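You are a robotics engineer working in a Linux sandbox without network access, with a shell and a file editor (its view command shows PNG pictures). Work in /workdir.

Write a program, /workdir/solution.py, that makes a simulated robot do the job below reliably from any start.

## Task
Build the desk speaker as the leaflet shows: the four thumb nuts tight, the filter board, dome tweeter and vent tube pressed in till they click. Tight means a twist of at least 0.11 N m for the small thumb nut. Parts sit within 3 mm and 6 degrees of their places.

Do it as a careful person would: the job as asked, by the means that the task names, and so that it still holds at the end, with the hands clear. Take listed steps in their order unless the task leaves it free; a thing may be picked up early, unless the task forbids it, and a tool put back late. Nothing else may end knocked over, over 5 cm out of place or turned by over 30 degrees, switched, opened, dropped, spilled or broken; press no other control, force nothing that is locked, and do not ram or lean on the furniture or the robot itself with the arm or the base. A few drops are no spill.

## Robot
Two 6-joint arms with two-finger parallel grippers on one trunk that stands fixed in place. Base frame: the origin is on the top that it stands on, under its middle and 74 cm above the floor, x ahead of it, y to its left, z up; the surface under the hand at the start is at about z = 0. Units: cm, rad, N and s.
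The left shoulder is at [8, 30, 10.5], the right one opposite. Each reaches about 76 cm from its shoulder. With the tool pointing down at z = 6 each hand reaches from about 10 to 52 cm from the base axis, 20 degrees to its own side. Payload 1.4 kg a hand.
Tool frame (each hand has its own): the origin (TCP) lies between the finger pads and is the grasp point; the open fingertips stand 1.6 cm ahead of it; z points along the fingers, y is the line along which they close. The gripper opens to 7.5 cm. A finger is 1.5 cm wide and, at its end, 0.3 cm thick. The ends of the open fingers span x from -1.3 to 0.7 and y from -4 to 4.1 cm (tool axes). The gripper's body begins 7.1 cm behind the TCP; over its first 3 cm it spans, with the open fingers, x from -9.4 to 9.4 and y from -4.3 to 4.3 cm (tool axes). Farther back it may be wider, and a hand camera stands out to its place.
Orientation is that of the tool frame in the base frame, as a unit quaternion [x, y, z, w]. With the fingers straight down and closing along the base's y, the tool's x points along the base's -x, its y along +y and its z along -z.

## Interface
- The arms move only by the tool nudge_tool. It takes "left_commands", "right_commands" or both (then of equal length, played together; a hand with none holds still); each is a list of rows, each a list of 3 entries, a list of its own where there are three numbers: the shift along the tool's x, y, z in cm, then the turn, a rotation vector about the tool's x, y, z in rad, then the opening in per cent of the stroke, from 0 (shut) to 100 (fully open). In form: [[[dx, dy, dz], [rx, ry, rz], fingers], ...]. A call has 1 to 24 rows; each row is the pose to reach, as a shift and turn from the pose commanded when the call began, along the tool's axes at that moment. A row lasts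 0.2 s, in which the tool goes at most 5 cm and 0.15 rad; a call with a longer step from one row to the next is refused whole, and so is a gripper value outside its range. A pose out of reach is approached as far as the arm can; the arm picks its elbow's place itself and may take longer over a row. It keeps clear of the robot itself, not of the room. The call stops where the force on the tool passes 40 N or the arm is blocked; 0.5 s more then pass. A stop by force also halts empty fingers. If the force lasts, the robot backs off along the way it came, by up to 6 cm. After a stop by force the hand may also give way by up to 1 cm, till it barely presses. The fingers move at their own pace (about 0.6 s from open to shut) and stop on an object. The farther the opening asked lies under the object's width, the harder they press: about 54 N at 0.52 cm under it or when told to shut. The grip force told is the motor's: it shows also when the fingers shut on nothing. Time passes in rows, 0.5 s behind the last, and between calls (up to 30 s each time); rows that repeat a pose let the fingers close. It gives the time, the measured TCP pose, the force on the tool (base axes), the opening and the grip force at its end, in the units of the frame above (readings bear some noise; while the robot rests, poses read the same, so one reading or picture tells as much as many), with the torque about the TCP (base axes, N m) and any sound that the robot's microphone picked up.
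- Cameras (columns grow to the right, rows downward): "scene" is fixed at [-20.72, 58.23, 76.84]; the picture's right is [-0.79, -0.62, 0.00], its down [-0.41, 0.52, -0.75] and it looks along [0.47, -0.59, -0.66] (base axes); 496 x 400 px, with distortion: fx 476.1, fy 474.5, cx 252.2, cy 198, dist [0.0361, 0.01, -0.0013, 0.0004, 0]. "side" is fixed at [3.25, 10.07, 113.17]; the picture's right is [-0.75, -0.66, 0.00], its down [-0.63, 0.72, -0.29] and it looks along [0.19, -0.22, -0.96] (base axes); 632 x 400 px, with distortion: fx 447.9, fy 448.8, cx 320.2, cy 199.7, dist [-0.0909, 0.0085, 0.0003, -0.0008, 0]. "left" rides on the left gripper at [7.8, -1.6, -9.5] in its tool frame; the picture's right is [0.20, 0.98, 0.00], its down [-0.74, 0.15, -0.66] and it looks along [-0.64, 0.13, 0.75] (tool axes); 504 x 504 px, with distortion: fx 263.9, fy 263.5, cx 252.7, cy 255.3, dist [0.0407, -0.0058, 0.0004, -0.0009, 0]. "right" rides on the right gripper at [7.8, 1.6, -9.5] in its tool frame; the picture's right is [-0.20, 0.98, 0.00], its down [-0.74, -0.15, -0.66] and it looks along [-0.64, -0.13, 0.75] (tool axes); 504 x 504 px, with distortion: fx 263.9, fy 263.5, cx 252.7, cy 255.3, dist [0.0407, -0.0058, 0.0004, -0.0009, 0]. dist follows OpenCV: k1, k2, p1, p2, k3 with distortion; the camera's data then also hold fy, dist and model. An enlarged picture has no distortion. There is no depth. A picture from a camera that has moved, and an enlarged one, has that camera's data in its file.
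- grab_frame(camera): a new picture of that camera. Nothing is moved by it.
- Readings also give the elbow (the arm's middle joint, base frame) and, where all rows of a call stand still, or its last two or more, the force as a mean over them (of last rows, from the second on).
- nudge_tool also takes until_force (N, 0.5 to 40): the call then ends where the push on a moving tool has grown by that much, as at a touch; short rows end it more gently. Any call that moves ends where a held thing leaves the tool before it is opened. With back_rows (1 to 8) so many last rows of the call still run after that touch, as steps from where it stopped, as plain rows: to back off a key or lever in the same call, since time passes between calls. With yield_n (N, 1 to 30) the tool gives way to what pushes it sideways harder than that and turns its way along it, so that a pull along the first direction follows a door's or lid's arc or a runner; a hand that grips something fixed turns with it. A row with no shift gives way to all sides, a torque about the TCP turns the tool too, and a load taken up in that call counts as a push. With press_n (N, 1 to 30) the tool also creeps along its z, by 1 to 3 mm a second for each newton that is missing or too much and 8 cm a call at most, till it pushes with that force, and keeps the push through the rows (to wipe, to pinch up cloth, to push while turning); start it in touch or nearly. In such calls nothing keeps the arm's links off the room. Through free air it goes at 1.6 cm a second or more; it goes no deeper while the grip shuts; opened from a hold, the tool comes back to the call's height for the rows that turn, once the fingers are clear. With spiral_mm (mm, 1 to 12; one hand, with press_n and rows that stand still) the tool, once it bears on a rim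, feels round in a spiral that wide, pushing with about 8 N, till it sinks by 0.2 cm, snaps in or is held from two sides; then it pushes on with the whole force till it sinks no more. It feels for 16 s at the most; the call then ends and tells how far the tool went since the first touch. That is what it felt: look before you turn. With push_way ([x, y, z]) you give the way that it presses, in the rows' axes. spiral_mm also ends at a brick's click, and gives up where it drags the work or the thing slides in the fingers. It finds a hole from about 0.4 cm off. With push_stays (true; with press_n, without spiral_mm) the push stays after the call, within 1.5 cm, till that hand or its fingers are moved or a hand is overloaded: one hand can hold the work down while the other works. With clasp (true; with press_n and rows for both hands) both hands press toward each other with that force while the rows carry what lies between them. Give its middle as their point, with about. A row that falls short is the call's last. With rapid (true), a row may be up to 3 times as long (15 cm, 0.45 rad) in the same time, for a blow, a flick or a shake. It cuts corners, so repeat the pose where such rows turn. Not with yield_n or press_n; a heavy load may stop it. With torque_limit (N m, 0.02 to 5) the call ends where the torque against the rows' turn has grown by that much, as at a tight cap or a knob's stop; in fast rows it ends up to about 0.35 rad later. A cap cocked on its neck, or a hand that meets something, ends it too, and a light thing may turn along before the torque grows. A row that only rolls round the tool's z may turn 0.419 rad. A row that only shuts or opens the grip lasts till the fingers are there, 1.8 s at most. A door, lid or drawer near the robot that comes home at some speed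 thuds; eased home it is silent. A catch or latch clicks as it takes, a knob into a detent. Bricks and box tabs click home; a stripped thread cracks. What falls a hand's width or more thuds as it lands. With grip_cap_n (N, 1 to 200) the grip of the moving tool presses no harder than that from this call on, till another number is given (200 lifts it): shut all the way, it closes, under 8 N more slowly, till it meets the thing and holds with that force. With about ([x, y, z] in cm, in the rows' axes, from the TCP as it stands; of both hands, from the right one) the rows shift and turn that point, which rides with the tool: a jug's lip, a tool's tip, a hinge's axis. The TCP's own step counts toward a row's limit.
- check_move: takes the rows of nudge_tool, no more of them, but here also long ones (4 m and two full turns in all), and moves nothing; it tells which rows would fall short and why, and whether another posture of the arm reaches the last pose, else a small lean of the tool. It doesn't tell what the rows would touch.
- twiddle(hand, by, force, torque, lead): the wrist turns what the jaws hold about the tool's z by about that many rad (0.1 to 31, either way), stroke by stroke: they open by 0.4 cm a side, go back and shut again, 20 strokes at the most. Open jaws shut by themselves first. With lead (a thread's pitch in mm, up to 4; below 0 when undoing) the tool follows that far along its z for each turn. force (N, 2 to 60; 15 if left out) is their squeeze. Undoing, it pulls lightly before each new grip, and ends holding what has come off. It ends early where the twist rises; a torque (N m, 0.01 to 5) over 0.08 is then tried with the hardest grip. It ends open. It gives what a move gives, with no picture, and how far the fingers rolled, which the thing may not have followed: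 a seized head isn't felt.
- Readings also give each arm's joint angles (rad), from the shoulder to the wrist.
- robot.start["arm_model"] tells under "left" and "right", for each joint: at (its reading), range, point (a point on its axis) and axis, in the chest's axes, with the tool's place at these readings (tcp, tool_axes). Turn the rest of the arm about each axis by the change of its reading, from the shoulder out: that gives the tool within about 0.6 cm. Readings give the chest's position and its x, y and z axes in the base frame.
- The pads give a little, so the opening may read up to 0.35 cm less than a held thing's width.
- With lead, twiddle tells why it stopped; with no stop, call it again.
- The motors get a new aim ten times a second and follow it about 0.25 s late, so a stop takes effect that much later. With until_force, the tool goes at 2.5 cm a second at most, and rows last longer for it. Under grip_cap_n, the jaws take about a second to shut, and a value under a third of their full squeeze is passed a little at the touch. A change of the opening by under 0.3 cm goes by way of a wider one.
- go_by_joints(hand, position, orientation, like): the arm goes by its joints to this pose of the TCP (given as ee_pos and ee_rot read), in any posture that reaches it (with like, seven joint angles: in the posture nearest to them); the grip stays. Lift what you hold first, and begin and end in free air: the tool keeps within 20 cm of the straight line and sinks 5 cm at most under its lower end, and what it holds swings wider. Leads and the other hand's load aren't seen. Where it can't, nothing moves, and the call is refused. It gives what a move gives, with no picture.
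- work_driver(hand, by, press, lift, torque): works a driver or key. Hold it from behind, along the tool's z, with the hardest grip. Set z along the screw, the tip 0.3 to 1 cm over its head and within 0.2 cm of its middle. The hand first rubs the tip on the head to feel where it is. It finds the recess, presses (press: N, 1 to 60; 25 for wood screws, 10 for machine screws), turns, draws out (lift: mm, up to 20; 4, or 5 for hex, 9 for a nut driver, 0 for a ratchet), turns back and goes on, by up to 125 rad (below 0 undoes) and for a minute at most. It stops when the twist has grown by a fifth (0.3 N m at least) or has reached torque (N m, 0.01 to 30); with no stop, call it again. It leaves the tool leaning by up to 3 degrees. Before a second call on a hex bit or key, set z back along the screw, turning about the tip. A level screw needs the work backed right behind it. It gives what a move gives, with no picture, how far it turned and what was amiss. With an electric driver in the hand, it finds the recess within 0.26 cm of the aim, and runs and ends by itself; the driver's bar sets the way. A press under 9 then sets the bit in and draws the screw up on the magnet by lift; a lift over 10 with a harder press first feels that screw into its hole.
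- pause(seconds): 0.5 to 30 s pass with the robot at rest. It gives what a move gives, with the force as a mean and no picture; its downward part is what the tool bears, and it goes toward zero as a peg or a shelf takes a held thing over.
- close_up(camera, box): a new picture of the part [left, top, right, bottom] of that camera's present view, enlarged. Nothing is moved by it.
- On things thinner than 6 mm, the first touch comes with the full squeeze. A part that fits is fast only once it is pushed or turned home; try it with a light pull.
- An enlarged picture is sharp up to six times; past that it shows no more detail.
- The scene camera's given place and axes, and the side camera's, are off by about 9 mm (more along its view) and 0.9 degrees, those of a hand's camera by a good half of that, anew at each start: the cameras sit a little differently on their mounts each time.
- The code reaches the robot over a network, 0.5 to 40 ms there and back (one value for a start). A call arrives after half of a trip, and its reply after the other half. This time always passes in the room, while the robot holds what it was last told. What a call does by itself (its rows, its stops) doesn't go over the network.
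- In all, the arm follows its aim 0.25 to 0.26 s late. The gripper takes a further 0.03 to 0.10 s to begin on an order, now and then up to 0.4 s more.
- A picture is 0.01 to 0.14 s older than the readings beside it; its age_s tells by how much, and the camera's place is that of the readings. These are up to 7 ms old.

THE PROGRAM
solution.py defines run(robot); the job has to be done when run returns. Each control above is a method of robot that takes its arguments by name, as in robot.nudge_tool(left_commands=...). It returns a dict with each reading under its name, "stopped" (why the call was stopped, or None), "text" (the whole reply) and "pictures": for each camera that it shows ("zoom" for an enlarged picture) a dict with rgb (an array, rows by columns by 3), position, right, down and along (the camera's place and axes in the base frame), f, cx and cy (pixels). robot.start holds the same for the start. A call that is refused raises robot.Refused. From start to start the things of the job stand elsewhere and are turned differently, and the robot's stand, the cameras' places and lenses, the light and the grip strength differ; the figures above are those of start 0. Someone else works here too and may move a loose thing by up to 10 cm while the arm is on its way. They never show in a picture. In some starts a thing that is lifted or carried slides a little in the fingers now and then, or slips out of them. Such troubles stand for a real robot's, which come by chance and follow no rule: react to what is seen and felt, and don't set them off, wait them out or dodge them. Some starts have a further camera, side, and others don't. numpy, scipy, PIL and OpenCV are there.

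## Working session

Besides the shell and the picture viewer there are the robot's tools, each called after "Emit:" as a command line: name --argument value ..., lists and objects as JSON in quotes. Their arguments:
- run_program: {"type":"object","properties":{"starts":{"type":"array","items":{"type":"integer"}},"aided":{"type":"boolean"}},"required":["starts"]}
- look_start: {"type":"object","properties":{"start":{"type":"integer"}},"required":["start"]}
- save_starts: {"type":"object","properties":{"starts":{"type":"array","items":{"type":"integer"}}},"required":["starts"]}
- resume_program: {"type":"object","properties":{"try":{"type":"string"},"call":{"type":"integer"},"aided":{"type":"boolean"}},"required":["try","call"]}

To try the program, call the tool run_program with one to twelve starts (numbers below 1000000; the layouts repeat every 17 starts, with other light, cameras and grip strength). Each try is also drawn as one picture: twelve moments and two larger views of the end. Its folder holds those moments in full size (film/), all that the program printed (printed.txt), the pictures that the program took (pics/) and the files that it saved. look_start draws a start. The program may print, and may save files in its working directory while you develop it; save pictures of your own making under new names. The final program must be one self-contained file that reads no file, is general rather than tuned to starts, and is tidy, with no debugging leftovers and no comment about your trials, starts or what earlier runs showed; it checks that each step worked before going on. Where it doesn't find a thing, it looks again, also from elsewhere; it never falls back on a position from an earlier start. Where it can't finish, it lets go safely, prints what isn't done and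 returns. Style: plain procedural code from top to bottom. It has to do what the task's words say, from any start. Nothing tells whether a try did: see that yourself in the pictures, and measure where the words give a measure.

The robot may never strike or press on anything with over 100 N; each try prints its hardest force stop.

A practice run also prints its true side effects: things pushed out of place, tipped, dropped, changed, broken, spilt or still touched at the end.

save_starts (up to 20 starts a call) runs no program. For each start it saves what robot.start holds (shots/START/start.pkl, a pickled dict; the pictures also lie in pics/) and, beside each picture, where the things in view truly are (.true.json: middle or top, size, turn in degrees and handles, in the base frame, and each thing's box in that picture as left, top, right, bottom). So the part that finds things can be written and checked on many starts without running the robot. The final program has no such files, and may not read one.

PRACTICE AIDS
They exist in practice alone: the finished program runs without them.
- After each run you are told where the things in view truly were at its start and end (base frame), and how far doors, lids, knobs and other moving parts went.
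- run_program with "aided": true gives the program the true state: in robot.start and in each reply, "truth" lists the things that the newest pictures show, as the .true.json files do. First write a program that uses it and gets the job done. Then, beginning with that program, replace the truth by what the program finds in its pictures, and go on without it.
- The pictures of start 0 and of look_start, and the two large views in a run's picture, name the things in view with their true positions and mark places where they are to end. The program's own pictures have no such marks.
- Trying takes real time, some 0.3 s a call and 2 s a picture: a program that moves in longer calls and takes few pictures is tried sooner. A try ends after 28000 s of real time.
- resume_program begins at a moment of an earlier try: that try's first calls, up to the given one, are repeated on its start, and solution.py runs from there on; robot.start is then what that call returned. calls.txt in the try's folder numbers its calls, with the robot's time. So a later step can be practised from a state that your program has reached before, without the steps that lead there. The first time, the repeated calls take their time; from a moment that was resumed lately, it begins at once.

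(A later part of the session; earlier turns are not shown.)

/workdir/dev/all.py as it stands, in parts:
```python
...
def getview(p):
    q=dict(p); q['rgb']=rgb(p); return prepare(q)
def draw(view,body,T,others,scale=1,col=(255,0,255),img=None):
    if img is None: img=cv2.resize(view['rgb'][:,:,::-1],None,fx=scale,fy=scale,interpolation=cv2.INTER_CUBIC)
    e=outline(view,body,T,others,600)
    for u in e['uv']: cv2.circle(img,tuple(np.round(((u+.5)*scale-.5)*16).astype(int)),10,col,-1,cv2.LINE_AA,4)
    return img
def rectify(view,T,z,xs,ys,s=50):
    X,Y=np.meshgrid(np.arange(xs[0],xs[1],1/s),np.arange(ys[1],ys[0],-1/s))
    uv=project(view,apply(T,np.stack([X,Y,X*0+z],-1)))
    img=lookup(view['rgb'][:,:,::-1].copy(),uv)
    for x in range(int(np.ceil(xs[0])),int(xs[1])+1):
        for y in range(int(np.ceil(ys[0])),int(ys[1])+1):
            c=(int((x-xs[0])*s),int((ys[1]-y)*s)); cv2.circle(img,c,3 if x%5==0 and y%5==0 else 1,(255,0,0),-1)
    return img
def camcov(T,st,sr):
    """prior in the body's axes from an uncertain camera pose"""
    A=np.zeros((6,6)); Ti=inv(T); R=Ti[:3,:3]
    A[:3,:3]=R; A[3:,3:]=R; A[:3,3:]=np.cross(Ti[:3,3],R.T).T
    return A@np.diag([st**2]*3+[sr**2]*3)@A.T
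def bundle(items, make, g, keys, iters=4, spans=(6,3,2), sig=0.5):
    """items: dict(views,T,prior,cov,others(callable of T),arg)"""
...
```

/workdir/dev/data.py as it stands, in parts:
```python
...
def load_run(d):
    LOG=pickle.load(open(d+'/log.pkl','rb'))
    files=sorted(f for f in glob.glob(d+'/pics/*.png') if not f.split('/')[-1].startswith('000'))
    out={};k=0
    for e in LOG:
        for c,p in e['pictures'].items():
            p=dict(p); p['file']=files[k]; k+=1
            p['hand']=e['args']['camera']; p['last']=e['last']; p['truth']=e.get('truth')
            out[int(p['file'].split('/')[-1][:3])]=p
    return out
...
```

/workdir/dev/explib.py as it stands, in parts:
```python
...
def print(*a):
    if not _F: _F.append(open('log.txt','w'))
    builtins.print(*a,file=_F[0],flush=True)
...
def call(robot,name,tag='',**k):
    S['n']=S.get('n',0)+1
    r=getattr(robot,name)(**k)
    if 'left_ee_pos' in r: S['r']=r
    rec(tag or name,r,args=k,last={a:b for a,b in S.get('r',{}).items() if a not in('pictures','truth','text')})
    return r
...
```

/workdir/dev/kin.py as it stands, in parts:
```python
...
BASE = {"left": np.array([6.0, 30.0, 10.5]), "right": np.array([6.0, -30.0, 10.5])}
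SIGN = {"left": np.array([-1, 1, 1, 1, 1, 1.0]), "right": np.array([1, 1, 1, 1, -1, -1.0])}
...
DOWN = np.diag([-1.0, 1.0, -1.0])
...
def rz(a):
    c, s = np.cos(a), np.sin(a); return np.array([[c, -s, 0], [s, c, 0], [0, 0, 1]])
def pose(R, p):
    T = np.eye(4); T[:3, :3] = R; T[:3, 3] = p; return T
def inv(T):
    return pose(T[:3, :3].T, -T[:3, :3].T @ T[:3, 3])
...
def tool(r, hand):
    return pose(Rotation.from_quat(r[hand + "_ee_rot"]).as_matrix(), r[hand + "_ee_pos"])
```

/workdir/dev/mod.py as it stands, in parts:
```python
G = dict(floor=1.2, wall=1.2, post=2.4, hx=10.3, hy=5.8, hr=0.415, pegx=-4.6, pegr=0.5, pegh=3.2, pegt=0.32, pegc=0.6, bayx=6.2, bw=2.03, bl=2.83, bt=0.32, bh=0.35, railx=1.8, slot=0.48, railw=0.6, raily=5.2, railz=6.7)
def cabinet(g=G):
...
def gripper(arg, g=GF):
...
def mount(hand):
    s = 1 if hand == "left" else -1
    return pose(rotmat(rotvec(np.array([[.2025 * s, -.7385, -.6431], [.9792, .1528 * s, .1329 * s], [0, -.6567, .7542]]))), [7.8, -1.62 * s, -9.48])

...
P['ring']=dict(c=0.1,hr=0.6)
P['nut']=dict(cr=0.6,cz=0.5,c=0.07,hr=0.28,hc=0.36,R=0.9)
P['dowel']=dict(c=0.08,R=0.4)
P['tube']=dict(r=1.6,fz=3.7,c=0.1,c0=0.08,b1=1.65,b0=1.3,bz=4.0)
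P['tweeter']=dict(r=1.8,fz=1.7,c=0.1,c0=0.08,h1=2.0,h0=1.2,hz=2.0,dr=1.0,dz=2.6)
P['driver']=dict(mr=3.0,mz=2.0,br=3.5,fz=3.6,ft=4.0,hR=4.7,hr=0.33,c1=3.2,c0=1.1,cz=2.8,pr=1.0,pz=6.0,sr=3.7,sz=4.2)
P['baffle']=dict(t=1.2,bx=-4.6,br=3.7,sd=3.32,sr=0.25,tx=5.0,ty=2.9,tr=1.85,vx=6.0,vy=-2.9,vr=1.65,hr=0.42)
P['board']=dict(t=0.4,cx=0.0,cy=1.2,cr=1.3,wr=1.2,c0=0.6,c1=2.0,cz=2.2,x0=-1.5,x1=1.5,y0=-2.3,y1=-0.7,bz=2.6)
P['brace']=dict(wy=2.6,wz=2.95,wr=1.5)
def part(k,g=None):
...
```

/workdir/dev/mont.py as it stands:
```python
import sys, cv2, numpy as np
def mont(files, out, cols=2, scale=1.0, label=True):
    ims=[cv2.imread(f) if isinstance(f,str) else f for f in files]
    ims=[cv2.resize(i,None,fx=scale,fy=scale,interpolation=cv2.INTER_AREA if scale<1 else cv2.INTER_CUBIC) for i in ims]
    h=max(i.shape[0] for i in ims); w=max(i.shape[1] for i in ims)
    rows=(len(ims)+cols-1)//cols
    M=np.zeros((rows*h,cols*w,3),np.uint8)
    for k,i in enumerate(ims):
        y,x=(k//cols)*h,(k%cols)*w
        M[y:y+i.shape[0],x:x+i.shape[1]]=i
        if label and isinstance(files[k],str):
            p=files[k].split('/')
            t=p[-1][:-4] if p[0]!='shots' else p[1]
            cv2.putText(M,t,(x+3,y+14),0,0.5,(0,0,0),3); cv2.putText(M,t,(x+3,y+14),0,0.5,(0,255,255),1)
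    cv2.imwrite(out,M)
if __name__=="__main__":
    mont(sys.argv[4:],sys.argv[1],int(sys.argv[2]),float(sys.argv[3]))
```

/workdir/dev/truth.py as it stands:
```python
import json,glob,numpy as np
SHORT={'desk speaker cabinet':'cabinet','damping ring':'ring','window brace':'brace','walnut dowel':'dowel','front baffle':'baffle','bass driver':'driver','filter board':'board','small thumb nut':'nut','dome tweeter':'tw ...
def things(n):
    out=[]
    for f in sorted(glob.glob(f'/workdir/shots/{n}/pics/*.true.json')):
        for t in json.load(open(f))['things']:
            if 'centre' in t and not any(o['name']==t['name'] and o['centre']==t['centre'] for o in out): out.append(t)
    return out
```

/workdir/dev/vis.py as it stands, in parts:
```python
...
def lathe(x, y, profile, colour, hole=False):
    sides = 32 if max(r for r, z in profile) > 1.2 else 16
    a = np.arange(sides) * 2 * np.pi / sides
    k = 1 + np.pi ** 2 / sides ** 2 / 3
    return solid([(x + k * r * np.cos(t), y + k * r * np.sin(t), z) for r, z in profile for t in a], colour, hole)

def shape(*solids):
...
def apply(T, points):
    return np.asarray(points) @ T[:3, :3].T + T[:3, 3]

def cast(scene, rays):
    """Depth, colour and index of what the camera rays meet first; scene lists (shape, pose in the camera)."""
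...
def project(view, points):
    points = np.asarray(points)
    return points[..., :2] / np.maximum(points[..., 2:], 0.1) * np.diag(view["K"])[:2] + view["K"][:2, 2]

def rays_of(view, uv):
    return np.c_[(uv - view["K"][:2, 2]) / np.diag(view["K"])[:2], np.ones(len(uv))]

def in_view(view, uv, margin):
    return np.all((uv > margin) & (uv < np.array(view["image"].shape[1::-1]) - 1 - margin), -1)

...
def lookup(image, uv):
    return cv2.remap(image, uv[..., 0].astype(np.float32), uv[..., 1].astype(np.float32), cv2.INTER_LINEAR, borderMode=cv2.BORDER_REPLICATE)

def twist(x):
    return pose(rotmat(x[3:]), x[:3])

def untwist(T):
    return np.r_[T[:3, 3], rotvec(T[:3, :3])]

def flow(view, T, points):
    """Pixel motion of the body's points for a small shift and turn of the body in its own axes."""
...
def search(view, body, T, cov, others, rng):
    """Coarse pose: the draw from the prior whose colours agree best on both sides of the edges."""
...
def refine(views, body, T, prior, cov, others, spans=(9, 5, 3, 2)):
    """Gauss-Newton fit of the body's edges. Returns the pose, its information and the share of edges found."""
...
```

View /workdir/dev/v/a.png

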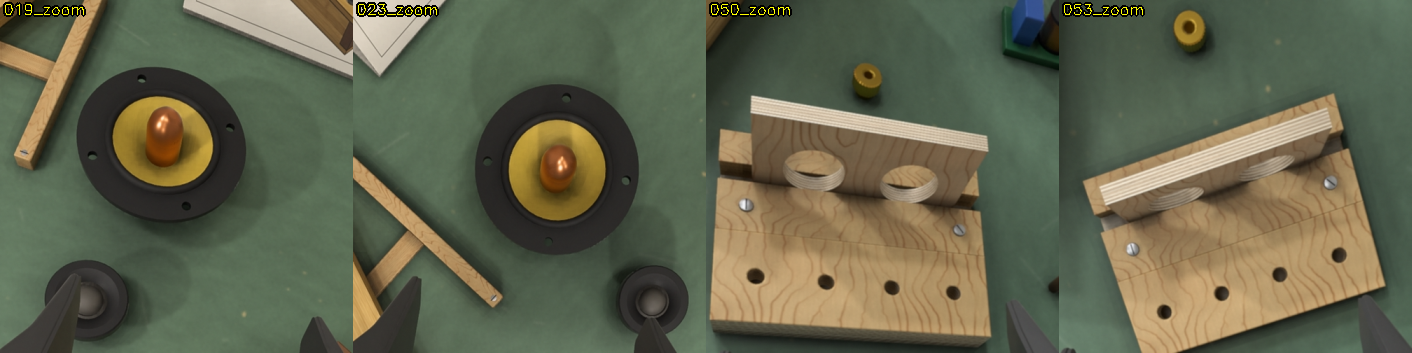

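```bash
cd /workdir && cat > dev/est.py <<'E'
HANDS = ("left", "right")
LINKS = np.array([(0, 0, 0), (2, 0, 0), (0, 0, 26.405), (24.5, 0, 6.0), (0, 0, -7.4), (0, 0, 0)])
AXES = np.eye(3)[[2, 1, 1, 1, 0, 2]]
ZERO = np.array([0, 0, 1, 1, 1, 0]) * np.pi / 2
FLANGE = pose(DOWN, (-4.4, 0, -16.63))
ARM_STATES = 72
OFFSET, SAG, PLAY, SLACK, MOUNT = (slice(42 + 6 * k, 48 + 6 * k) for k in range(5))
SLACK_SPREAD = np.array([0.04] * 3 + [0.0018] * 3)
ARM_SPREAD = np.r_[[0.2] * 3 + [0.012] * 3, np.tile([0.1] * 3 + [0.006] * 3, 6), [0.045] * 6, [0.01] * 6, [0.003] * 6, SLACK_SPREAD, [0.35] * 3 + [0.007] * 3]
W = {}

def adjoint(T):
    R = T[:3, :3]
    return np.block([[R, np.cross(T[:3, 3], R.T).T], [np.zeros((3, 3)), R]])

def chain(hand, q, errors=None):
    """Frames of the six joints and of the tool."""
    T, frames = pose(np.eye(3), BASE[hand]), []
    for k, angle in enumerate(SIGN[hand] * (q - ZERO)):
        T = T @ pose(np.eye(3), LINKS[k])
        if errors is not None:
            T = T @ twist(errors[k])
        frames.append(T)
        T = T @ pose((rz, ry, ry, ry, rx, rz)[k](angle), 0)
    return np.array(frames + [T @ FLANGE if errors is None else T @ FLANGE @ twist(errors[6])])

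def span(hand):
    return slice(HANDS.index(hand) * ARM_STATES, (HANDS.index(hand) + 1) * ARM_STATES)

def true_tool(hand, q=None):
    """Where the tool really is at these joint readings, and how that depends on the state."""
    q = W[hand]["q"] if q is None else q
    frames = chain(hand, q)
    masses = np.array([0, 0.6, 1.0, 0.6, 0.5, 0.9])
    centres = (frames[:-1, :3, 3] + frames[1:, :3, 3]) / 2
    E = np.eye(42, ARM_STATES)
    for k in range(6):
        lever = masses[k:] @ (centres[k:] - frames[k, :3, 3])
        torque = frames[k, :3, :3] @ AXES[k] @ np.cross(lever, (0, 0, -1)) / 40
        for part, value in ((OFFSET, SIGN[hand][k]), (SAG, torque), (PLAY, W[hand]["play"][k])):
            E[6 * k + 3:6 * k + 6, part.start + k] = AXES[k] * value
    E[36:, SLACK] = np.eye(6)
    frames = chain(hand, q, (E @ W["x"][span(hand)]).reshape(7, 6))
    J = np.zeros((6, len(W["x"])))
    J[:, span(hand)] = np.hstack([adjoint(inv(frames[6]) @ F) for F in frames]) @ E
    return frames[6], J

def attach(T, J, offset, slot=None):
    J = adjoint(inv(offset)) @ J
    if slot is not None:
        J[:, slot:slot + 6] += np.eye(6)
    return T @ offset, J

def placed(thing):
    """Pose of a thing or camera in the base frame, and how that depends on the state."""
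    parent = thing["on"]
    T, J = (np.eye(4), np.zeros((6, len(W["x"])))) if parent is None else true_tool(parent) if parent in HANDS else placed(parent)
    if thing["slot"] is None:
        return attach(T, J, thing["T"])
    return attach(T, J, thing["T"] @ twist(W["x"][thing["slot"]:thing["slot"] + 6]), thing["slot"])

def relative(camera, thing):
    (C, Jc), (T, Jt) = placed(camera), placed(thing)
    return inv(C) @ T, Jt - adjoint(inv(T) @ C) @ Jc

def put(thing, on, T, spread):
    """Forget what was known of a thing's pose and start from this one."""
    if thing.get("slot") is None:
        thing["slot"] = len(W["x"])
        W["x"], W["P"] = np.pad(W["x"], (0, 6)), np.pad(W["P"], (0, 6))
    s = slice(thing["slot"], thing["slot"] + 6)
    W["x"][s], W["P"][s], W["P"][:, s] = 0, 0, 0
    W["P"][s, s] = np.diag(np.square(spread)) if np.ndim(spread) == 1 else spread
    thing.update(on=on, T=T)

def loosen(thing, spread):
    s = slice(thing["slot"], thing["slot"] + 6)
    W["P"][s, s] += np.diag(np.square(spread)) if np.ndim(spread) == 1 else spread

FIT_NOISE = np.diag(np.square([0.012] * 3 + [0.0012] * 3))

def fuse(camera, thing, T, H):
    """Iterated Kalman update with a fitted pose and the information of its edges."""
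    x, P = W["x"], W["P"]
    for _ in range(3):
        expected, J = relative(camera, thing)
        S = J @ P @ J.T + FIT_NOISE
        W["x"] = x + P @ J.T @ np.linalg.solve(S, untwist(inv(expected) @ T) + J @ (W["x"] - x))
    P = P - P @ J.T @ np.linalg.solve(np.eye(6) + H @ S, H) @ J @ P
    W["P"] = (P + P.T) / 2

def read_arms(reply):
    for hand in HANDS:
        arm = W[hand]
        q = np.delete(np.array(reply[hand + "_joint angles"], float), 2)
        frames = chain(hand, q)
        J = np.array([np.cross(F[:3, :3] @ a * s, frames[6, :3, 3] - F[:3, 3]) for F, a, s in zip(frames, AXES, SIGN[hand])]).T
        q = q + J.T @ np.linalg.solve(J @ J.T + 100 * np.eye(3), reply[hand + "_ee_pos"] - frames[6, :3, 3])
        moved = q - arm.get("q", q)
        kept = np.exp(-np.linalg.norm(moved) / 0.4)
        s = np.arange(ARM_STATES)[SLACK] + span(hand).start
        W["x"][s] *= kept
        W["P"][s] *= kept
        W["P"][:, s] *= kept
        W["P"][s, s] += (1 - kept ** 2) * SLACK_SPREAD ** 2
        arm.update(q=q, play=np.clip(arm["play"] + moved * SIGN[hand] / 0.004, -1, 1), gap=reply[hand + "_finger_gap"], force=np.array(reply[hand + "_ft_force"]))

def begin(start):
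    W.clear()
    W.update(x=np.zeros(2 * ARM_STATES), P=np.diag(np.tile(ARM_SPREAD, 2) ** 2), things=[], rng=np.random.default_rng(0))
    for hand in HANDS:
        W[hand] = dict(play=np.zeros(6), camera=dict(on=hand, T=mount(hand), slot=span(hand).start + MOUNT.start))
    read_arms(start)
E
cat > /tmp/e.py <<'E'
exec(open('/workdir/dev/all.py').read()); exec(open('/workdir/dev/est.py').read())
from truth import SHORT
SH={k:part(k) for k in list(P)+['cabinet']}
def truth_pose(t):
    return pose(rz(np.radians(t['yaw'])),[t['centre'][0],t['centre'][1],t['centre'][2]-t['size'][2]/2])
def scene_of(h,skip=None):
    C=inv(placed(W[h]['camera'])[0])
    return [(TABLE,C)]+[(t['shape'],C@placed(t)[0]) for t in W['things']+[W[h]['fingers']] if t is not skip]
def sight(h,view,t,tries=2,thr=.5):
    cam=W[h]['camera']; T,J=relative(cam,t); S=J@W['P']@J.T+FIT_NOISE
    c=apply(T,t['shape']['middle'])
    if c[2]<3 or not in_view(view,project(view,c),0): return None
    oth=scene_of(h,t); best=(T,None,0)
    Jc=flow(view,T,t['shape']['middle'][None])[0]; px=np.sqrt(np.trace(Jc@S@Jc.T))
    for k in range(tries):
        T0=search(view,t['shape'],T,S*2,oth,W['rng']) if px>4 or k else T
        r=refine([view],t['shape'],T0,T,S,oth)
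        d=untwist(inv(T)@r[0]); m=d@np.linalg.solve(S,d)
        if r[2]>best[2] and m<40: best=r+(m,)
        if best[2]>thr+.1: break
    if best[2]>thr: fuse(cam,t,best[0],best[1])
    return best
def replay(d,kinds=('cabinet','baffle','driver','ring','board'),upto=999,out=None):
    L=pickle.load(open(d+'/log.pkl','rb')); D=list(load_run(d).items()); st=int(d.split('start')[-1])%17
    from truth import things
    begin(L[0]); k=0
    for t in things(st):
        if t['name'] in SHORT:
            th=dict(kind=SHORT[t['name']],shape=SH[SHORT[t['name']]],truth=truth_pose(t)); W['things'].append(th)
            put(th,None,th['truth'],[.04,.04,.02,.002,.002,.006] if th['kind'] not in('baffle','brace') else [.05,.05,.1,.04 if t['tilt'] else .01,.04 if t['tilt'] else .01,.006])
    n={'left':0,'right':0}
    for e in L:
        if 'left_ee_pos' in e: read_arms(e)
        for c in e['pictures']:
            num,p=D[k]; k+=1; h=p['hand']
            if h not in HANDS or num>upto: continue
            W[h]['fingers']=dict(on=h,T=np.eye(4),slot=None,shape=gripper((h,W[h]['gap'])),kind='fingers')
            v=getview(p); res=[]
            if c!='zoom' and n[h]<4: n[h]+=1; r=sight(h,v,W[h]['fingers'],thr=.3); res.append(('fing',r))
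            for t in sorted(W['things'],key=lambda t:-t['shape']['radius']):
                if t['kind'] in kinds: res.append((t['kind'][:4],sight(h,v,t)))
            if out is not None: out.append(dict(num=num,p=p,h=h,q=W[h]['q'].copy(),play=W[h]['play'].copy(),gap=W[h]['gap'],res=res,d=d))
    for o in out or []:
        if o['d']==d and 'C' not in o:
            W[o['h']].update(q=o['q'],play=o['play']); W['x'][span(o['h'])][SLACK]=0
            o['C']=placed(W[o['h']]['camera'])[0]; o['tool']=true_tool(o['h'])[0]; o['things']=[(t['kind'],placed(t)[0]) for t in W['things']]
if __name__=='__main__':
    out=[]
    for d,upto in (('005_start3',999),('005_start20',999),('005_start37',999),('006_start4',999),('006_start6',999)):
        t0=time.time(); n=len(out); replay('runs/'+d,upto=upto,out=out)
        for k in ('fing','cabi','baff','driv','ring','boar'):
            s=[r for o in out[n:] for kk,r in o['res'] if kk==k and r]
            print(d,k,len(s),np.percentile([r[2] for r in s],[10,50,90]).round(2),np.percentile([r[3] for r in s if r[2]>.3]+[0],[50,90]).round(1))
        for h in HANDS: print(h,np.degrees(W['x'][span(h)][OFFSET]).round(1),W['x'][span(h)][MOUNT],time.time()-t0)
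    pickle.dump(out,open('dev/views.pkl','wb'))
E
python3 /tmp/e.py
```

```text
005_start3 fing 8 [0.21 0.44 0.46] [1.7 7.4]
005_start3 cabi 61 [0.6  0.68 0.74] [1.5 4.8]
005_start3 baff 37 [0.29 0.53 0.64] [0.4 2.1]
005_start3 driv 38 [0.67 0.76 0.85] [0.7 2.5]
005_start3 ring 44 [0.   0.6  0.95] [0.6 3. ]
005_start3 boar 40 [0.   0.44 0.62] [0.6 2.9]
left [-0.5 -0.2 -0.1  0.8 -1.8  3.2] [ 0.166  0.306  0.958 -0.006 -0.001 -0.009] 19.61008620262146
right [-0.4  1.1 -0.   3.2 -0.4 -3.5] [ 0.614  0.017  0.016  0.008  0.006 -0.003] 19.61019492149353
005_start20 fing 8 [0.17 0.43 0.49] [1.8 4.6]
005_start20 cabi 61 [0.56 0.64 0.71] [3.2 8.6]
005_start20 baff 36 [0.37 0.53 0.66] [0.8 3.5]
005_start20 driv 38 [0.66 0.73 0.82] [1.3 3.9]
005_start20 ring 41 [0.   0.74 0.91] [0.6 6. ]
005_start20 boar 40 [0.   0.4  0.61] [1.6 4.8]
left [-0.3 -0.1 -0.2  0.4 -1.9  3. ] [-0.276  0.076  0.469 -0.014 -0.006  0.008] 21.65603804588318
right [-0.2  1.  -0.1  3.3 -0.8 -3.6] [-0.12  -0.153 -0.303  0.006  0.005 -0.002] 21.656139612197876
005_start37 fing 8 [0.2  0.34 0.43] [1.6 8.1]
005_start37 cabi 61 [0.03 0.53 0.69] [1.9 5.2]
005_start37 baff 31 [0.   0.31 0.46] [0.5 1.6]
005_start37 driv 34 [0.   0.62 0.83] [0.8 8.1]
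005_start37 ring 34 [0.   0.52 0.87] [0.5 5.7]
005_start37 boar 34 [0.   0.39 0.63] [0.6 3.4]
left [-0.6 -0.6 -0.3  0.8 -1.7  3.3] [-0.449  0.044  0.489  0.     0.006  0.   ] 24.896847248077393
right [-2.3  2.8  4.8  2.8  0.2  1.2] [-0.078 -0.256  0.946  0.008  0.002 -0.003] 24.896949291229248
006_start4 fing 8 [0.35 0.43 0.49] [0.9 5.1]
006_start4 cabi 8 [0.55 0.63 0.71] [3.6 8.9]
006_start4 baff 6 [0.45 0.6  0.64] [3.8 6.9]
006_start4 driv 9 [0.13 0.76 0.93] [ 3.8 10.3]
006_start4 ring 5 [0.8  0.83 0.92] [ 3.9 12.3]
006_start4 boar 10 [0.   0.38 0.5 ] [1.5 4.8]
left [ 0.9 -0.1  0.1  1.5  4.6 -0.5] [ 0.126 -0.134  0.868 -0.004 -0.    -0.009] 5.5644001960754395
right [-0.4 -0.2  0.1  1.1 -1.4 -3.6] [-0.17   0.504 -0.235  0.004 -0.006 -0.003] 5.564501047134399
006_start6 fing 8 [0.34 0.46 0.53] [1.  3.6]
006_start6 cabi 8 [0.31 0.62 0.76] [ 4.4 19.5]
006_start6 baff 9 [0.03 0.25 0.47] [4.3 6.7]
006_start6 driv 11 [0.   0.4  0.91] [ 2.1 11.6]
006_start6 ring 14 [0.66 0.81 0.92] [1.6 7.2]
006_start6 boar 13 [0.12 0.4  0.55] [1.4 3.3]
left [-0.3 -1.   0.7 -2.3 -1.4  2.2] [-0.219  0.066 -0.474 -0.005  0.     0.006] 8.583010911941528
right [-0.1  0.  -0.7 -0.7 -0.5  0.6] [ 0.416 -0.184  0.281 -0.008  0.006 -0.003] 8.583110332489014
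```

```bash
cd /workdir && sed -i 's/\[0.35\] \* 3 + \[0.007\] \* 3\]/0.3, 0.3, 0.6, [0.007] * 3]/' dev/est.py && cat > /tmp/f.py <<'E'
exec(open('/tmp/e.py').read().split("if __name__")[0])
O=[o for o in pickle.load(open('dev/views.pkl','rb')) if not(o['d'].endswith('37') and o['h']=='right')]
rng=np.random.default_rng(0); VC={}
def view_of(o):
    k=(o['d'],o['num'])
    if k not in VC: VC[k]=getview(o['p'])
    return VC[k]
def items_for(kind,minpx,n=30):
    c=[]
    for o in O:
        for i,(k,T) in enumerate(o['things']):
            if k!=kind: continue
            Tc=inv(o['C'])@T; m=apply(Tc,SH[k]['middle']); p=o['p']
            if m[2]<3: continue
            u=m[:2]/m[2]*p['f']+[p['cx'],p['cy']]; px=p['f']/m[2]
            if px>minpx and u.min()>40 and u.max()<464: c.append((px,o,i,Tc))
    c.sort(key=lambda a:-a[0]); its=[]
    for px,o,i,Tc in c[:n]:
        v=view_of(o); Ci=inv(o['C'])
        oth=[(TABLE,Ci),(gripper((o['h'],o['gap'])),Ci@o['tool'])]+[(SH[k],Ci@T) for j,(k,T) in enumerate(o['things']) if j!=i]
        cov=camcov(Tc,.07,.003)+np.diag([.05,.05,.02,.003,.003,.01])**2
        T=search(v,SH[kind],Tc,cov*2,oth,rng)
        its.append(dict(views=[v],T=T,prior=Tc,cov=cov,others=lambda T,oth=oth:oth,arg=kind,px=px,o=o))
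    return its
def show(its,kind,g,idx,out,size=330):
    ims=[]
    for i in idx:
        m=its[i]; v=m['views'][0]; B=part(kind,g); uv=project(v,apply(m['T'],B['points'])); c=(uv.min(0)+uv.max(0))/2; w=(uv.max(0)-uv.min(0)).max()/2*1.1
        s=size/2/w; img=draw(v,B,m['T'],m['others'](m['T']),s); c=(c*s).astype(int)
        ims.append(cv2.warpAffine(img,np.float32([[1,0,size/2-c[0]],[0,1,size/2-c[1]]]),(size,size)))
    return ims
if __name__=='__main__':
    ims=[]
    for kind in sys.argv[1:]:
        its=items_for(kind,8); g=dict(P[kind]); keys=[k for k in g if k not in('mr','mz','br','sr','sz','cz') or kind!='driver']
        g=bundle(its,part,g,keys,iters=8,spans=(14,9,5,3,2),sig=.25)
        print(kind,len(its),[round(m['px']) for m in its[::5]],g)
        its=[m for m in its if m['s']>.2]
        ims+=show(its,kind,g,[0,2,len(its)//2,len(its)-1],None)
    mont(ims,'dev/v/a.png',4,1)
E
python3 /tmp/f.py board baffle driver tweeter
```

```text
Traceback (most recent call last):
  File "/tmp/f.py", line 36, in <module>
    g=bundle(its,part,g,keys,iters=8,spans=(14,9,5,3,2),sig=.25)
  File "<string>", line 35, in bundle
ValueError: operands could not be broadcast together with shapes (208,3) (176,3) 
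```

```bash
cd /workdir && sed -i 's/profile) > 1.2 else 16/profile) > 0.77 else 16/' dev/vis.py && python3 /tmp/f.py board baffle driver tweeter
```

```text
share [0.   0.06 0.58 0.68] t=0.585(0.008,+0.022) cx=-0.026(0.008,-0.001) cy=1.106(0.005,-0.005) cr=1.389(0.003,+0.002) wr=1.259(0.003,-0.000) c0=0.822(0.009,+0.017) c1=2.386(0.009,+0.032) cz=2.579(0.009,+0.052) x0=-1.376(0.011,-0.004) x1=1.392(0.013,+0.007) y0=-2.282(0.005,-0.002) y1=-0.902(0.006,-0.002) bz=2.592(0.010,+0.008)
board 25 [43, 38, 18, 10, 9] {'t': 0.585, 'cx': -0.026, 'cy': 1.106, 'cr': 1.389, 'wr': 1.259, 'c0': 0.822, 'c1': 2.386, 'cz': 2.579, 'x0': -1.376, 'x1': 1.392, 'y0': -2.282, 'y1': -0.902, 'bz': 2.592}
share [0.1  0.24 0.57 0.76] t=1.205(0.006,-0.000) bx=-4.6(0.010,+0.000) br=4.041(0.007,+0.000) sd=3.318(0.004,+0.000) sr=0.224(0.003,+0.001) tx=5.063(0.047,+0.010) ty=2.685(0.043,-0.016) tr=1.898(0.034,+0.001) vx=6.12(0.029,+0.013) vy=-3.097(0.036,-0.033) vr=1.568(0.021,-0.012) hr=0.417(0.010,+0.001)
baffle 21 [39, 17, 14, 9, 8] {'t': 1.205, 'bx': -4.6, 'br': 4.041, 'sd': 3.318, 'sr': 0.224, 'tx': 5.063, 'ty': 2.685, 'tr': 1.898, 'vx': 6.12, 'vy': -3.097, 'vr': 1.568, 'hr': 0.417}
share [0.02 0.75 0.93 0.97] fz=3.658(0.030,+0.001) ft=4.021(0.016,-0.001) hR=4.697(0.005,-0.000) hr=0.3(0.003,-0.000) c1=3.245(0.002,+0.000) c0=1.1(0.250,+0.000) pr=1.131(0.006,+0.003) pz=4.672(0.066,-0.050)
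driver 30 [33, 31, 16, 13, 11, 10] {'mr': 3.0, 'mz': 2.0, 'br': 3.5, 'fz': 3.658, 'ft': 4.021, 'hR': 4.697, 'hr': 0.3, 'c1': 3.245, 'c0': 1.1, 'cz': 2.8, 'pr': 1.131, 'pz': 4.672, 'sr': 3.7, 'sz': 4.2}
share [0.   0.   0.59 0.73] r=1.678(0.026,+0.000) fz=1.841(0.012,+0.000) c=0.106(0.002,-0.000) c0=0.037(0.183,+0.000) h1=1.988(0.002,-0.000) h0=1.192(0.005,+0.000) hz=2.07(0.008,+0.006) dr=1.08(0.006,+0.006) dz=2.472(0.043,-0.003)
tweeter 29 [66, 33, 16, 12, 9, 9] {'r': 1.678, 'fz': 1.841, 'c': 0.106, 'c0': 0.037, 'h1': 1.988, 'h0': 1.192, 'hz': 2.07, 'dr': 1.08, 'dz': 2.472}
```

View /workdir/dev/v/a.png

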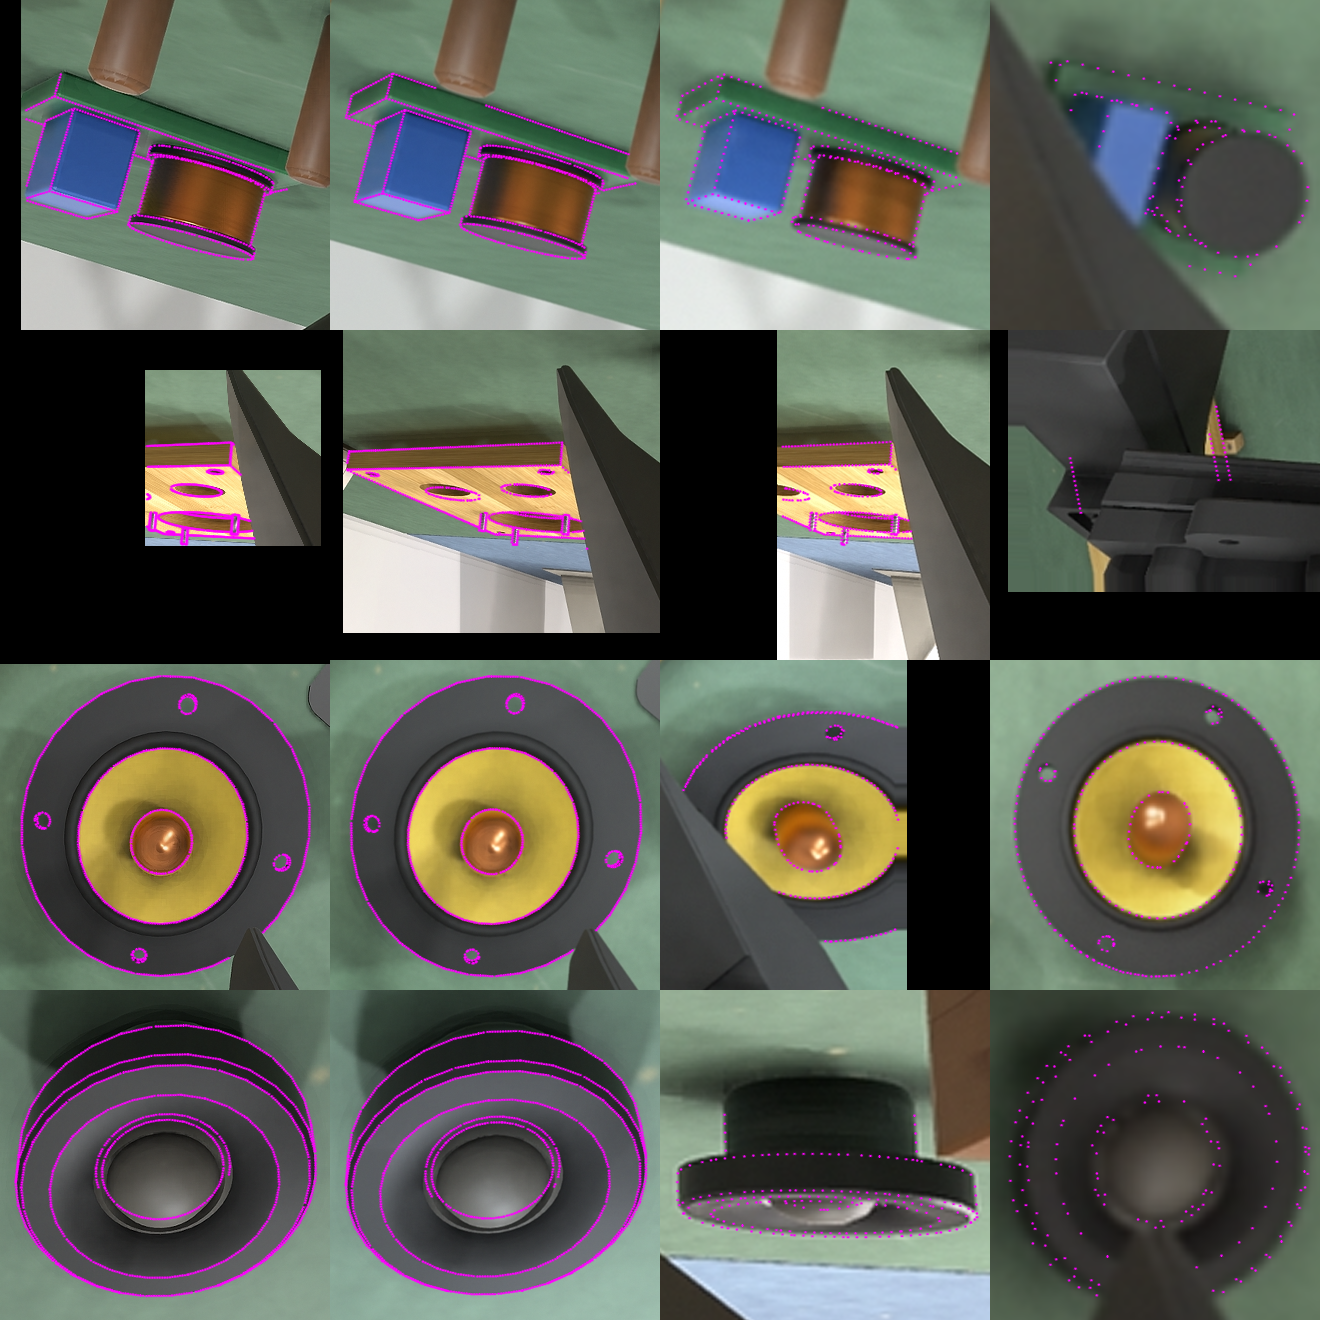

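```bash
cd /workdir && python3 - <<'E'
m=open('dev/mod.py').read()
m=m.replace("P['board']=dict(t=0.4,cx=0.0,cy=1.2,cr=1.3,wr=1.2,c0=0.6,c1=2.0,cz=2.2,x0=-1.5,x1=1.5,y0=-2.3,y1=-0.7,bz=2.6)","P['board']=dict(t=0.6,cx=0.0,cy=1.1,cr=1.4,wr=1.26,c0=0.8,c1=2.4,cz=2.6,x0=-1.39,x1=1.39,y0=-2.29,y1=-0.9,bz=2.6)")
m=m.replace("br=3.7,sd=3.32,sr=0.25","br=4.04,sd=3.32,sr=0.225")
m=m.replace("hr=0.33,c1=3.2,c0=1.1,cz=2.8,pr=1.0,pz=6.0","hr=0.3,c1=3.245,c0=1.1,cz=2.8,pr=1.12,pz=5.0")
m=m.replace("r=1.8,fz=1.7,c=0.1,c0=0.08,h1=2.0,h0=1.2,hz=2.0,dr=1.0,dz=2.6","r=1.7,fz=1.8,c=0.1,c0=0.06,h1=2.0,h0=1.2,hz=2.1,dr=1.08,dz=2.5")
open('dev/mod.py','w').write(m)
exec(open('/tmp/f.py').read().split("if __name__=='__main__':\n    ims")[0])
ims=[]
for kind,z,xs,ys in(('baffle',1.2,(-12,12),(-8,8)),('brace',1.8,(-10,10),(-8,8))):
    its=items_for(kind,8); its.sort(key=lambda m:-abs(m['T'][2,2])*min(m['px'],14))
    for m in its[:2]:
        T=refine(m['views'],SH[kind],m['T'],m['prior'],m['cov'],m['others'](0))[0]
        ims.append(rectify(m['views'][0],T,z,xs,ys,28))
mont(ims,'dev/v/b.png',2,1)
E
python3 /tmp/f.py ring nut dowel tube
```

```text
share [0.   0.53 0.77 0.87] c=0.097(0.002,-0.000) hr=0.593(0.005,+0.000)
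ring 17 [37, 35, 18, 9] {'c': 0.097, 'hr': 0.593}
share [0.   0.54 0.73 0.9 ] cr=0.554(0.009,+0.000) cz=0.522(0.005,-0.000) c=0.064(0.002,-0.000) hr=0.297(0.003,+0.000) hc=0.36(0.250,+0.000) R=0.886(0.001,-0.000)
nut 30 [64, 44, 38, 24, 24, 18] {'cr': 0.554, 'cz': 0.522, 'c': 0.064, 'hr': 0.297, 'hc': 0.36, 'R': 0.886}
share [0.36 0.52 0.72 0.83] c=0.107(0.002,+0.002) R=0.389(0.001,+0.000)
dowel 30 [71, 60, 54, 51, 40, 34] {'c': 0.107, 'R': 0.389}
share [0.   0.36 0.54 0.63] r=1.493(0.002,+0.000) fz=3.597(0.002,+0.000) c=0.101(0.001,-0.000) c0=0.075(0.012,-0.000) b1=1.591(0.002,+0.000) b0=1.26(0.003,-0.001) bz=3.977(0.005,-0.001)
tube 30 [65, 43, 28, 13, 11, 9] {'r': 1.493, 'fz': 3.597, 'c': 0.101, 'c0': 0.075, 'b1': 1.591, 'b0': 1.26, 'bz': 3.977}
```

```bash
cd /workdir && python3 -c "
import cv2,numpy as np
a=cv2.imread('dev/v/a.png'); b=cv2.imread('dev/v/b.png'); a=cv2.resize(a,None,fx=.45,fy=.45,interpolation=cv2.INTER_AREA)
M=np.zeros((b.shape[0],b.shape[1]+a.shape[1]-110,3),np.uint8); M[:,:b.shape[1]]=b; M[-a.shape[0]:,-a.shape[1]:][-448:]=a[-448:]; cv2.imwrite('dev/v/c.png',M); print(b.shape)"
```

```text
(896, 1344, 3)
```

View /workdir/dev/v/c.png

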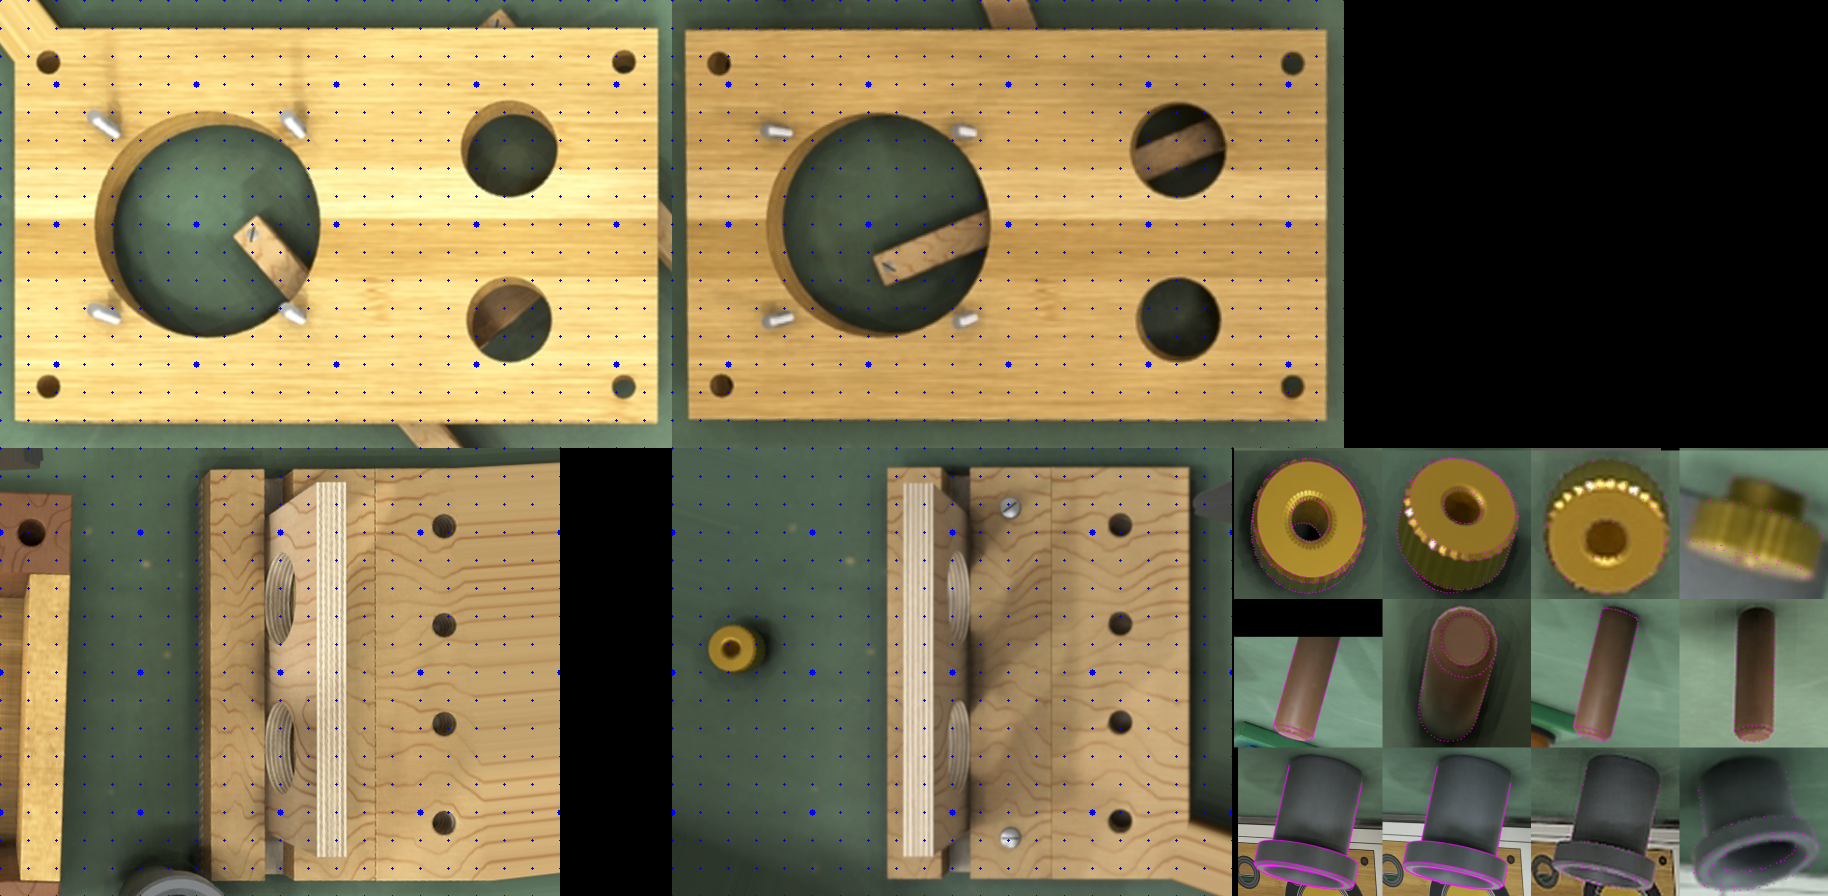

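```bash
cd /workdir && python3 - <<'E'
m=open('dev/mod.py').read()
m=m.replace("tx=5.0,ty=2.9,tr=1.85,vx=6.0,vy=-2.9,vr=1.65","tx=6.15,ty=2.7,tr=1.72,vx=6.15,vy=-3.4,vr=1.52")
m=m.replace("cr=0.6,cz=0.5,c=0.07,hr=0.28,hc=0.36,R=0.9","cr=0.555,cz=0.52,c=0.065,hr=0.3,R=0.886").replace("c=0.08,R=0.4","c=0.105,R=0.39")
m=m.replace("r=1.6,fz=3.7,c=0.1,c0=0.08,b1=1.65,b0=1.3,bz=4.0","r=1.495,fz=3.6,c=0.1,c0=0.08,b1=1.59,b0=1.26,bz=3.98")
m=m.replace("P['brace']=","P['holder']=dict(x0=-2.4,x1=8.5,y=7.3,z=2.4,s=0.5,hx=5.9,hy=1.75,hr=0.42)\nP['brace']=")
m+='''    if k=='holder':
        return shape(box((_x0,-_s),(-_y,_y),(0,_z),'pale'),box((_s,_x1),(-_y,_y),(0,_z),'pale'),*[lathe(_hx,n*_hy,[(_hr,.6),(_hr,_z)],'hole',True) for n in(-3,-1,1,3)],box((-_s,_s),(-_y,_y),(0,.6),'pale'))
'''
open('dev/mod.py','w').write(m)
exec(open('/tmp/f.py').read().split("if __name__=='__main__':\n    ims")[0])
for o in O:
    T=[T for k,T in o['things'] if k=='brace'][0]; o['things'].append(('holder',T@pose(np.eye(3),[0,0,-.6])))
pickle.dump(O,open('dev/views.pkl','wb'))
for kind in('holder','brace','baffle'):
    its=items_for(kind,8); g=bundle(its,part,P[kind],list(P[kind]),iters=6,spans=(9,5,3,2),sig=.25)
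g=bundle(items_for('cabinet',8,40),part,G,list(G),iters=5,spans=(5,3,2),sig=.25)
E
```

```text
share [0.66 0.7  0.85 0.94] x0=-2.496(0.006,-0.000) x1=8.534(0.010,-0.000) y=7.516(0.006,+0.000) z=1.708(0.014,-0.001) s=0.54(0.005,-0.000) hx=6.014(0.009,+0.000) hy=1.805(0.003,-0.000) hr=0.42(0.004,+0.000)
share [0.   0.43 0.73 0.86] wy=2.595(0.007,+0.001) wz=2.641(0.012,-0.038) wr=1.534(0.007,+0.013)
share [0.1  0.24 0.7  0.8 ] t=1.204(0.006,+0.000) bx=-4.606(0.010,-0.000) br=4.038(0.007,+0.000) sd=3.318(0.004,-0.000) sr=0.224(0.004,-0.000) tx=6.187(0.019,-0.001) ty=2.701(0.019,-0.000) tr=1.718(0.013,+0.000) vx=6.189(0.015,+0.001) vy=-3.401(0.012,-0.000) vr=1.524(0.009,+0.000) hr=0.416(0.011,+0.001)
share [0.47 0.59 0.69 0.75] floor=1.291(0.014,+0.001) wall=1.191(0.003,-0.000) post=2.417(0.004,+0.000) hx=10.301(0.008,+0.000) hy=5.799(0.008,+0.000) hr=0.404(0.005,-0.001) pegx=-4.582(0.016,-0.003) pegr=0.525(0.016,+0.003) pegh=3.205(0.041,+0.003) pegt=0.327(0.012,+0.002) pegc=0.911(0.155,+0.004) bayx=6.185(0.007,+0.000) bw=2.018(0.008,+0.000) bl=2.81(0.007,-0.001) bt=0.331(0.010,+0.001) bh=0.309(0.027,-0.001) railx=1.804(0.006,-0.001) slot=0.481(0.007,-0.000) railw=0.605(0.010,-0.000) raily=5.211(0.005,+0.000) railz=6.915(0.021,+0.021)
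```

```bash
cd /workdir && python3 - <<'E'
m=open('dev/mod.py').read()
m=m.replace("tx=6.15,ty=2.7,tr=1.72,vx=6.15","tx=6.2,ty=2.7,tr=1.72,vx=6.2").replace("x0=-2.4,x1=8.5,y=7.3,z=2.4,s=0.5,hx=5.9,hy=1.75","x0=-2.5,x1=8.5,y=7.5,z=1.75,s=0.54,hx=6.0,hy=1.8").replace("wz=2.95","wz=2.6").replace("railz=6.7","railz=6.95").replace("bw=2.03, bl=2.83, bt=0.32, bh=0.35","bw=2.02, bl=2.82, bt=0.33, bh=0.38").replace("pegr=0.5,","pegr=0.52,").replace("pegc=0.6","pegc=0.8")
open('dev/mod.py','w').write(m)
exec(open('/tmp/f.py').read().split("if __name__=='__main__':\n    ims")[0])
acc={}
for kind in SH:
    for m in items_for(kind,6,40):
        v=m['views'][0]; T,H,s=refine([v],SH[kind],m['T'],m['prior'],m['cov'],m['others'](0))
        if s<.4: continue
        uv=project(v,apply(T,SH[kind]['points'])); lo=np.clip(uv.min(0)-8,3,500); hi=np.clip(uv.max(0)+8,3,500)
        u=rng.uniform(lo,hi,(500,2)); sc=[(SH[kind],T)]+m['others'](0)
        r=[cast(sc,rays_of(v,u+d)) for d in((0,0),(2,2),(-2,2),(2,-2),(-2,-2))]
        ok=np.all([(a[1]==r[0][1])&(a[2]==r[0][2]) for a in r],0); t=lookup(v['image'],u[None])[0]
        for c in np.unique(r[0][1]):
            for w,name in((0,kind),(1,'near'),(2,'grip')):
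                sel=ok&(r[0][1]==c)&(r[0][2]==w)
                if sel.any(): acc.setdefault((NAMES[c],name),[]).append(t[sel])
for k in sorted(acc):
    a=np.vstack(acc[k]); lo,me,hi=np.percentile(a,[10,50,90],0); print(k,len(a),me.round(2),lo.round(2),hi.round(2))
print(np.percentile([v['balance'] for v in VC.values()],[0,10,50,90,100],0))
E
```

```text
('black', 'board') 629 [-0.65 -0.01 -0.01] [-1.03 -0.03 -0.04] [-0.3   0.02  0.01]
('black', 'cabinet') 42 [-1.26  0.15 -0.2 ] [-1.49  0.09 -0.3 ] [-0.97  0.18 -0.13]
('black', 'driver') 5110 [-0.63 -0.01 -0.  ] [-0.85 -0.02 -0.02] [-0.41  0.01  0.01]
('black', 'grip') 28917 [-0.43 -0.01 -0.02] [-0.88 -0.03 -0.1 ] [-0.19  0.01  0.  ]
('black', 'tweeter') 3699 [-0.62 -0.03 -0.03] [-1.24 -0.11 -0.13] [-0.3 -0.  -0. ]
('blue', 'board') 917 [-0.2  -0.43  0.52] [-0.46 -0.52  0.33] [ 0.05 -0.27  0.57]
('brass', 'nut') 6177 [-0.16  0.21 -0.98] [-0.89  0.05 -1.25] [ 0.13  0.25 -0.77]
('copper', 'board') 543 [-0.61  0.46 -0.72] [-0.93  0.17 -0.8 ] [-0.44  0.52 -0.29]
('copper', 'driver') 447 [-0.42  0.49 -0.62] [-0.81  0.38 -1.6 ] [ 0.11  0.6  -0.48]
('grey', 'ring') 5000 [ 0.2  -0.01  0.01] [-0.22 -0.03 -0.01] [0.3  0.   0.02]
('hole', 'baffle') 4 [-1.07  0.37 -0.71] [-1.08  0.29 -0.94] [-0.82  0.38 -0.59]
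('hole', 'cabinet') 19 [-1.5   0.46 -0.39] [-1.83  0.37 -0.45] [-1.1   0.56 -0.3 ]
('hole', 'holder') 21 [-0.63  0.17 -0.29] [-0.88  0.13 -0.42] [-0.15  0.25 -0.2 ]
('oak', 'baffle') 3605 [ 0.37  0.15 -0.45] [-0.41  0.06 -0.59] [ 0.53  0.21 -0.35]
('oak', 'cabinet') 9409 [ 0.1   0.23 -0.5 ] [-0.49  0.17 -0.61] [ 0.47  0.32 -0.42]
('pale', 'cabinet') 187 [ 0.05  0.22 -0.28] [-0.71  0.13 -0.46] [ 0.48  0.3  -0.2 ]
('pale', 'holder') 4585 [ 0.33  0.18 -0.35] [ 0.05  0.14 -0.38] [ 0.54  0.2  -0.3 ]
('pcb', 'board') 648 [-0.48 -0.52 -0.33] [-0.82 -0.66 -0.4 ] [-0.19 -0.29 -0.18]
('ply', 'brace') 3242 [ 0.39  0.13 -0.21] [ 0.06  0.06 -0.28] [ 0.71  0.18 -0.12]
('slate', 'ring') 79 [-0.99 -0.01  0.02] [-1.53 -0.03 -0.  ] [-0.26  0.01  0.04]
('slate', 'tube') 6240 [-0.26 -0.05 -0.  ] [-0.79 -0.09 -0.06] [ 0.16 -0.02  0.03]
('slate', 'tweeter') 489 [-0.5  -0.   -0.09] [-1.   -0.02 -0.12] [-0.02  0.03 -0.06]
('steel', 'baffle') 19 [ 0.16 -0.01 -0.03] [-0.19 -0.02 -0.05] [0.49 0.   0.02]
('table', 'near') 61028 [-0.07 -0.2  -0.18] [-0.4  -0.22 -0.2 ] [ 0.15 -0.16 -0.15]
('walnut', 'cabinet') 572 [-0.16  0.33 -0.31] [-1.06  0.28 -0.48] [ 0.04  0.4  -0.23]
('walnut', 'dowel') 6013 [-0.53  0.24 -0.27] [-0.96  0.15 -0.32] [-0.11  0.29 -0.19]
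('yellow', 'driver') 2195 [ 0.03  0.15 -0.83] [-0.22  0.13 -0.88] [ 0.21  0.16 -0.73]
[[ 4.415 -0.077 -0.046]
 [ 4.546 -0.052 -0.033]
 [ 4.746 -0.003 -0.002]
 [ 4.905  0.037  0.024]
 [ 5.095  0.058  0.064]]
```

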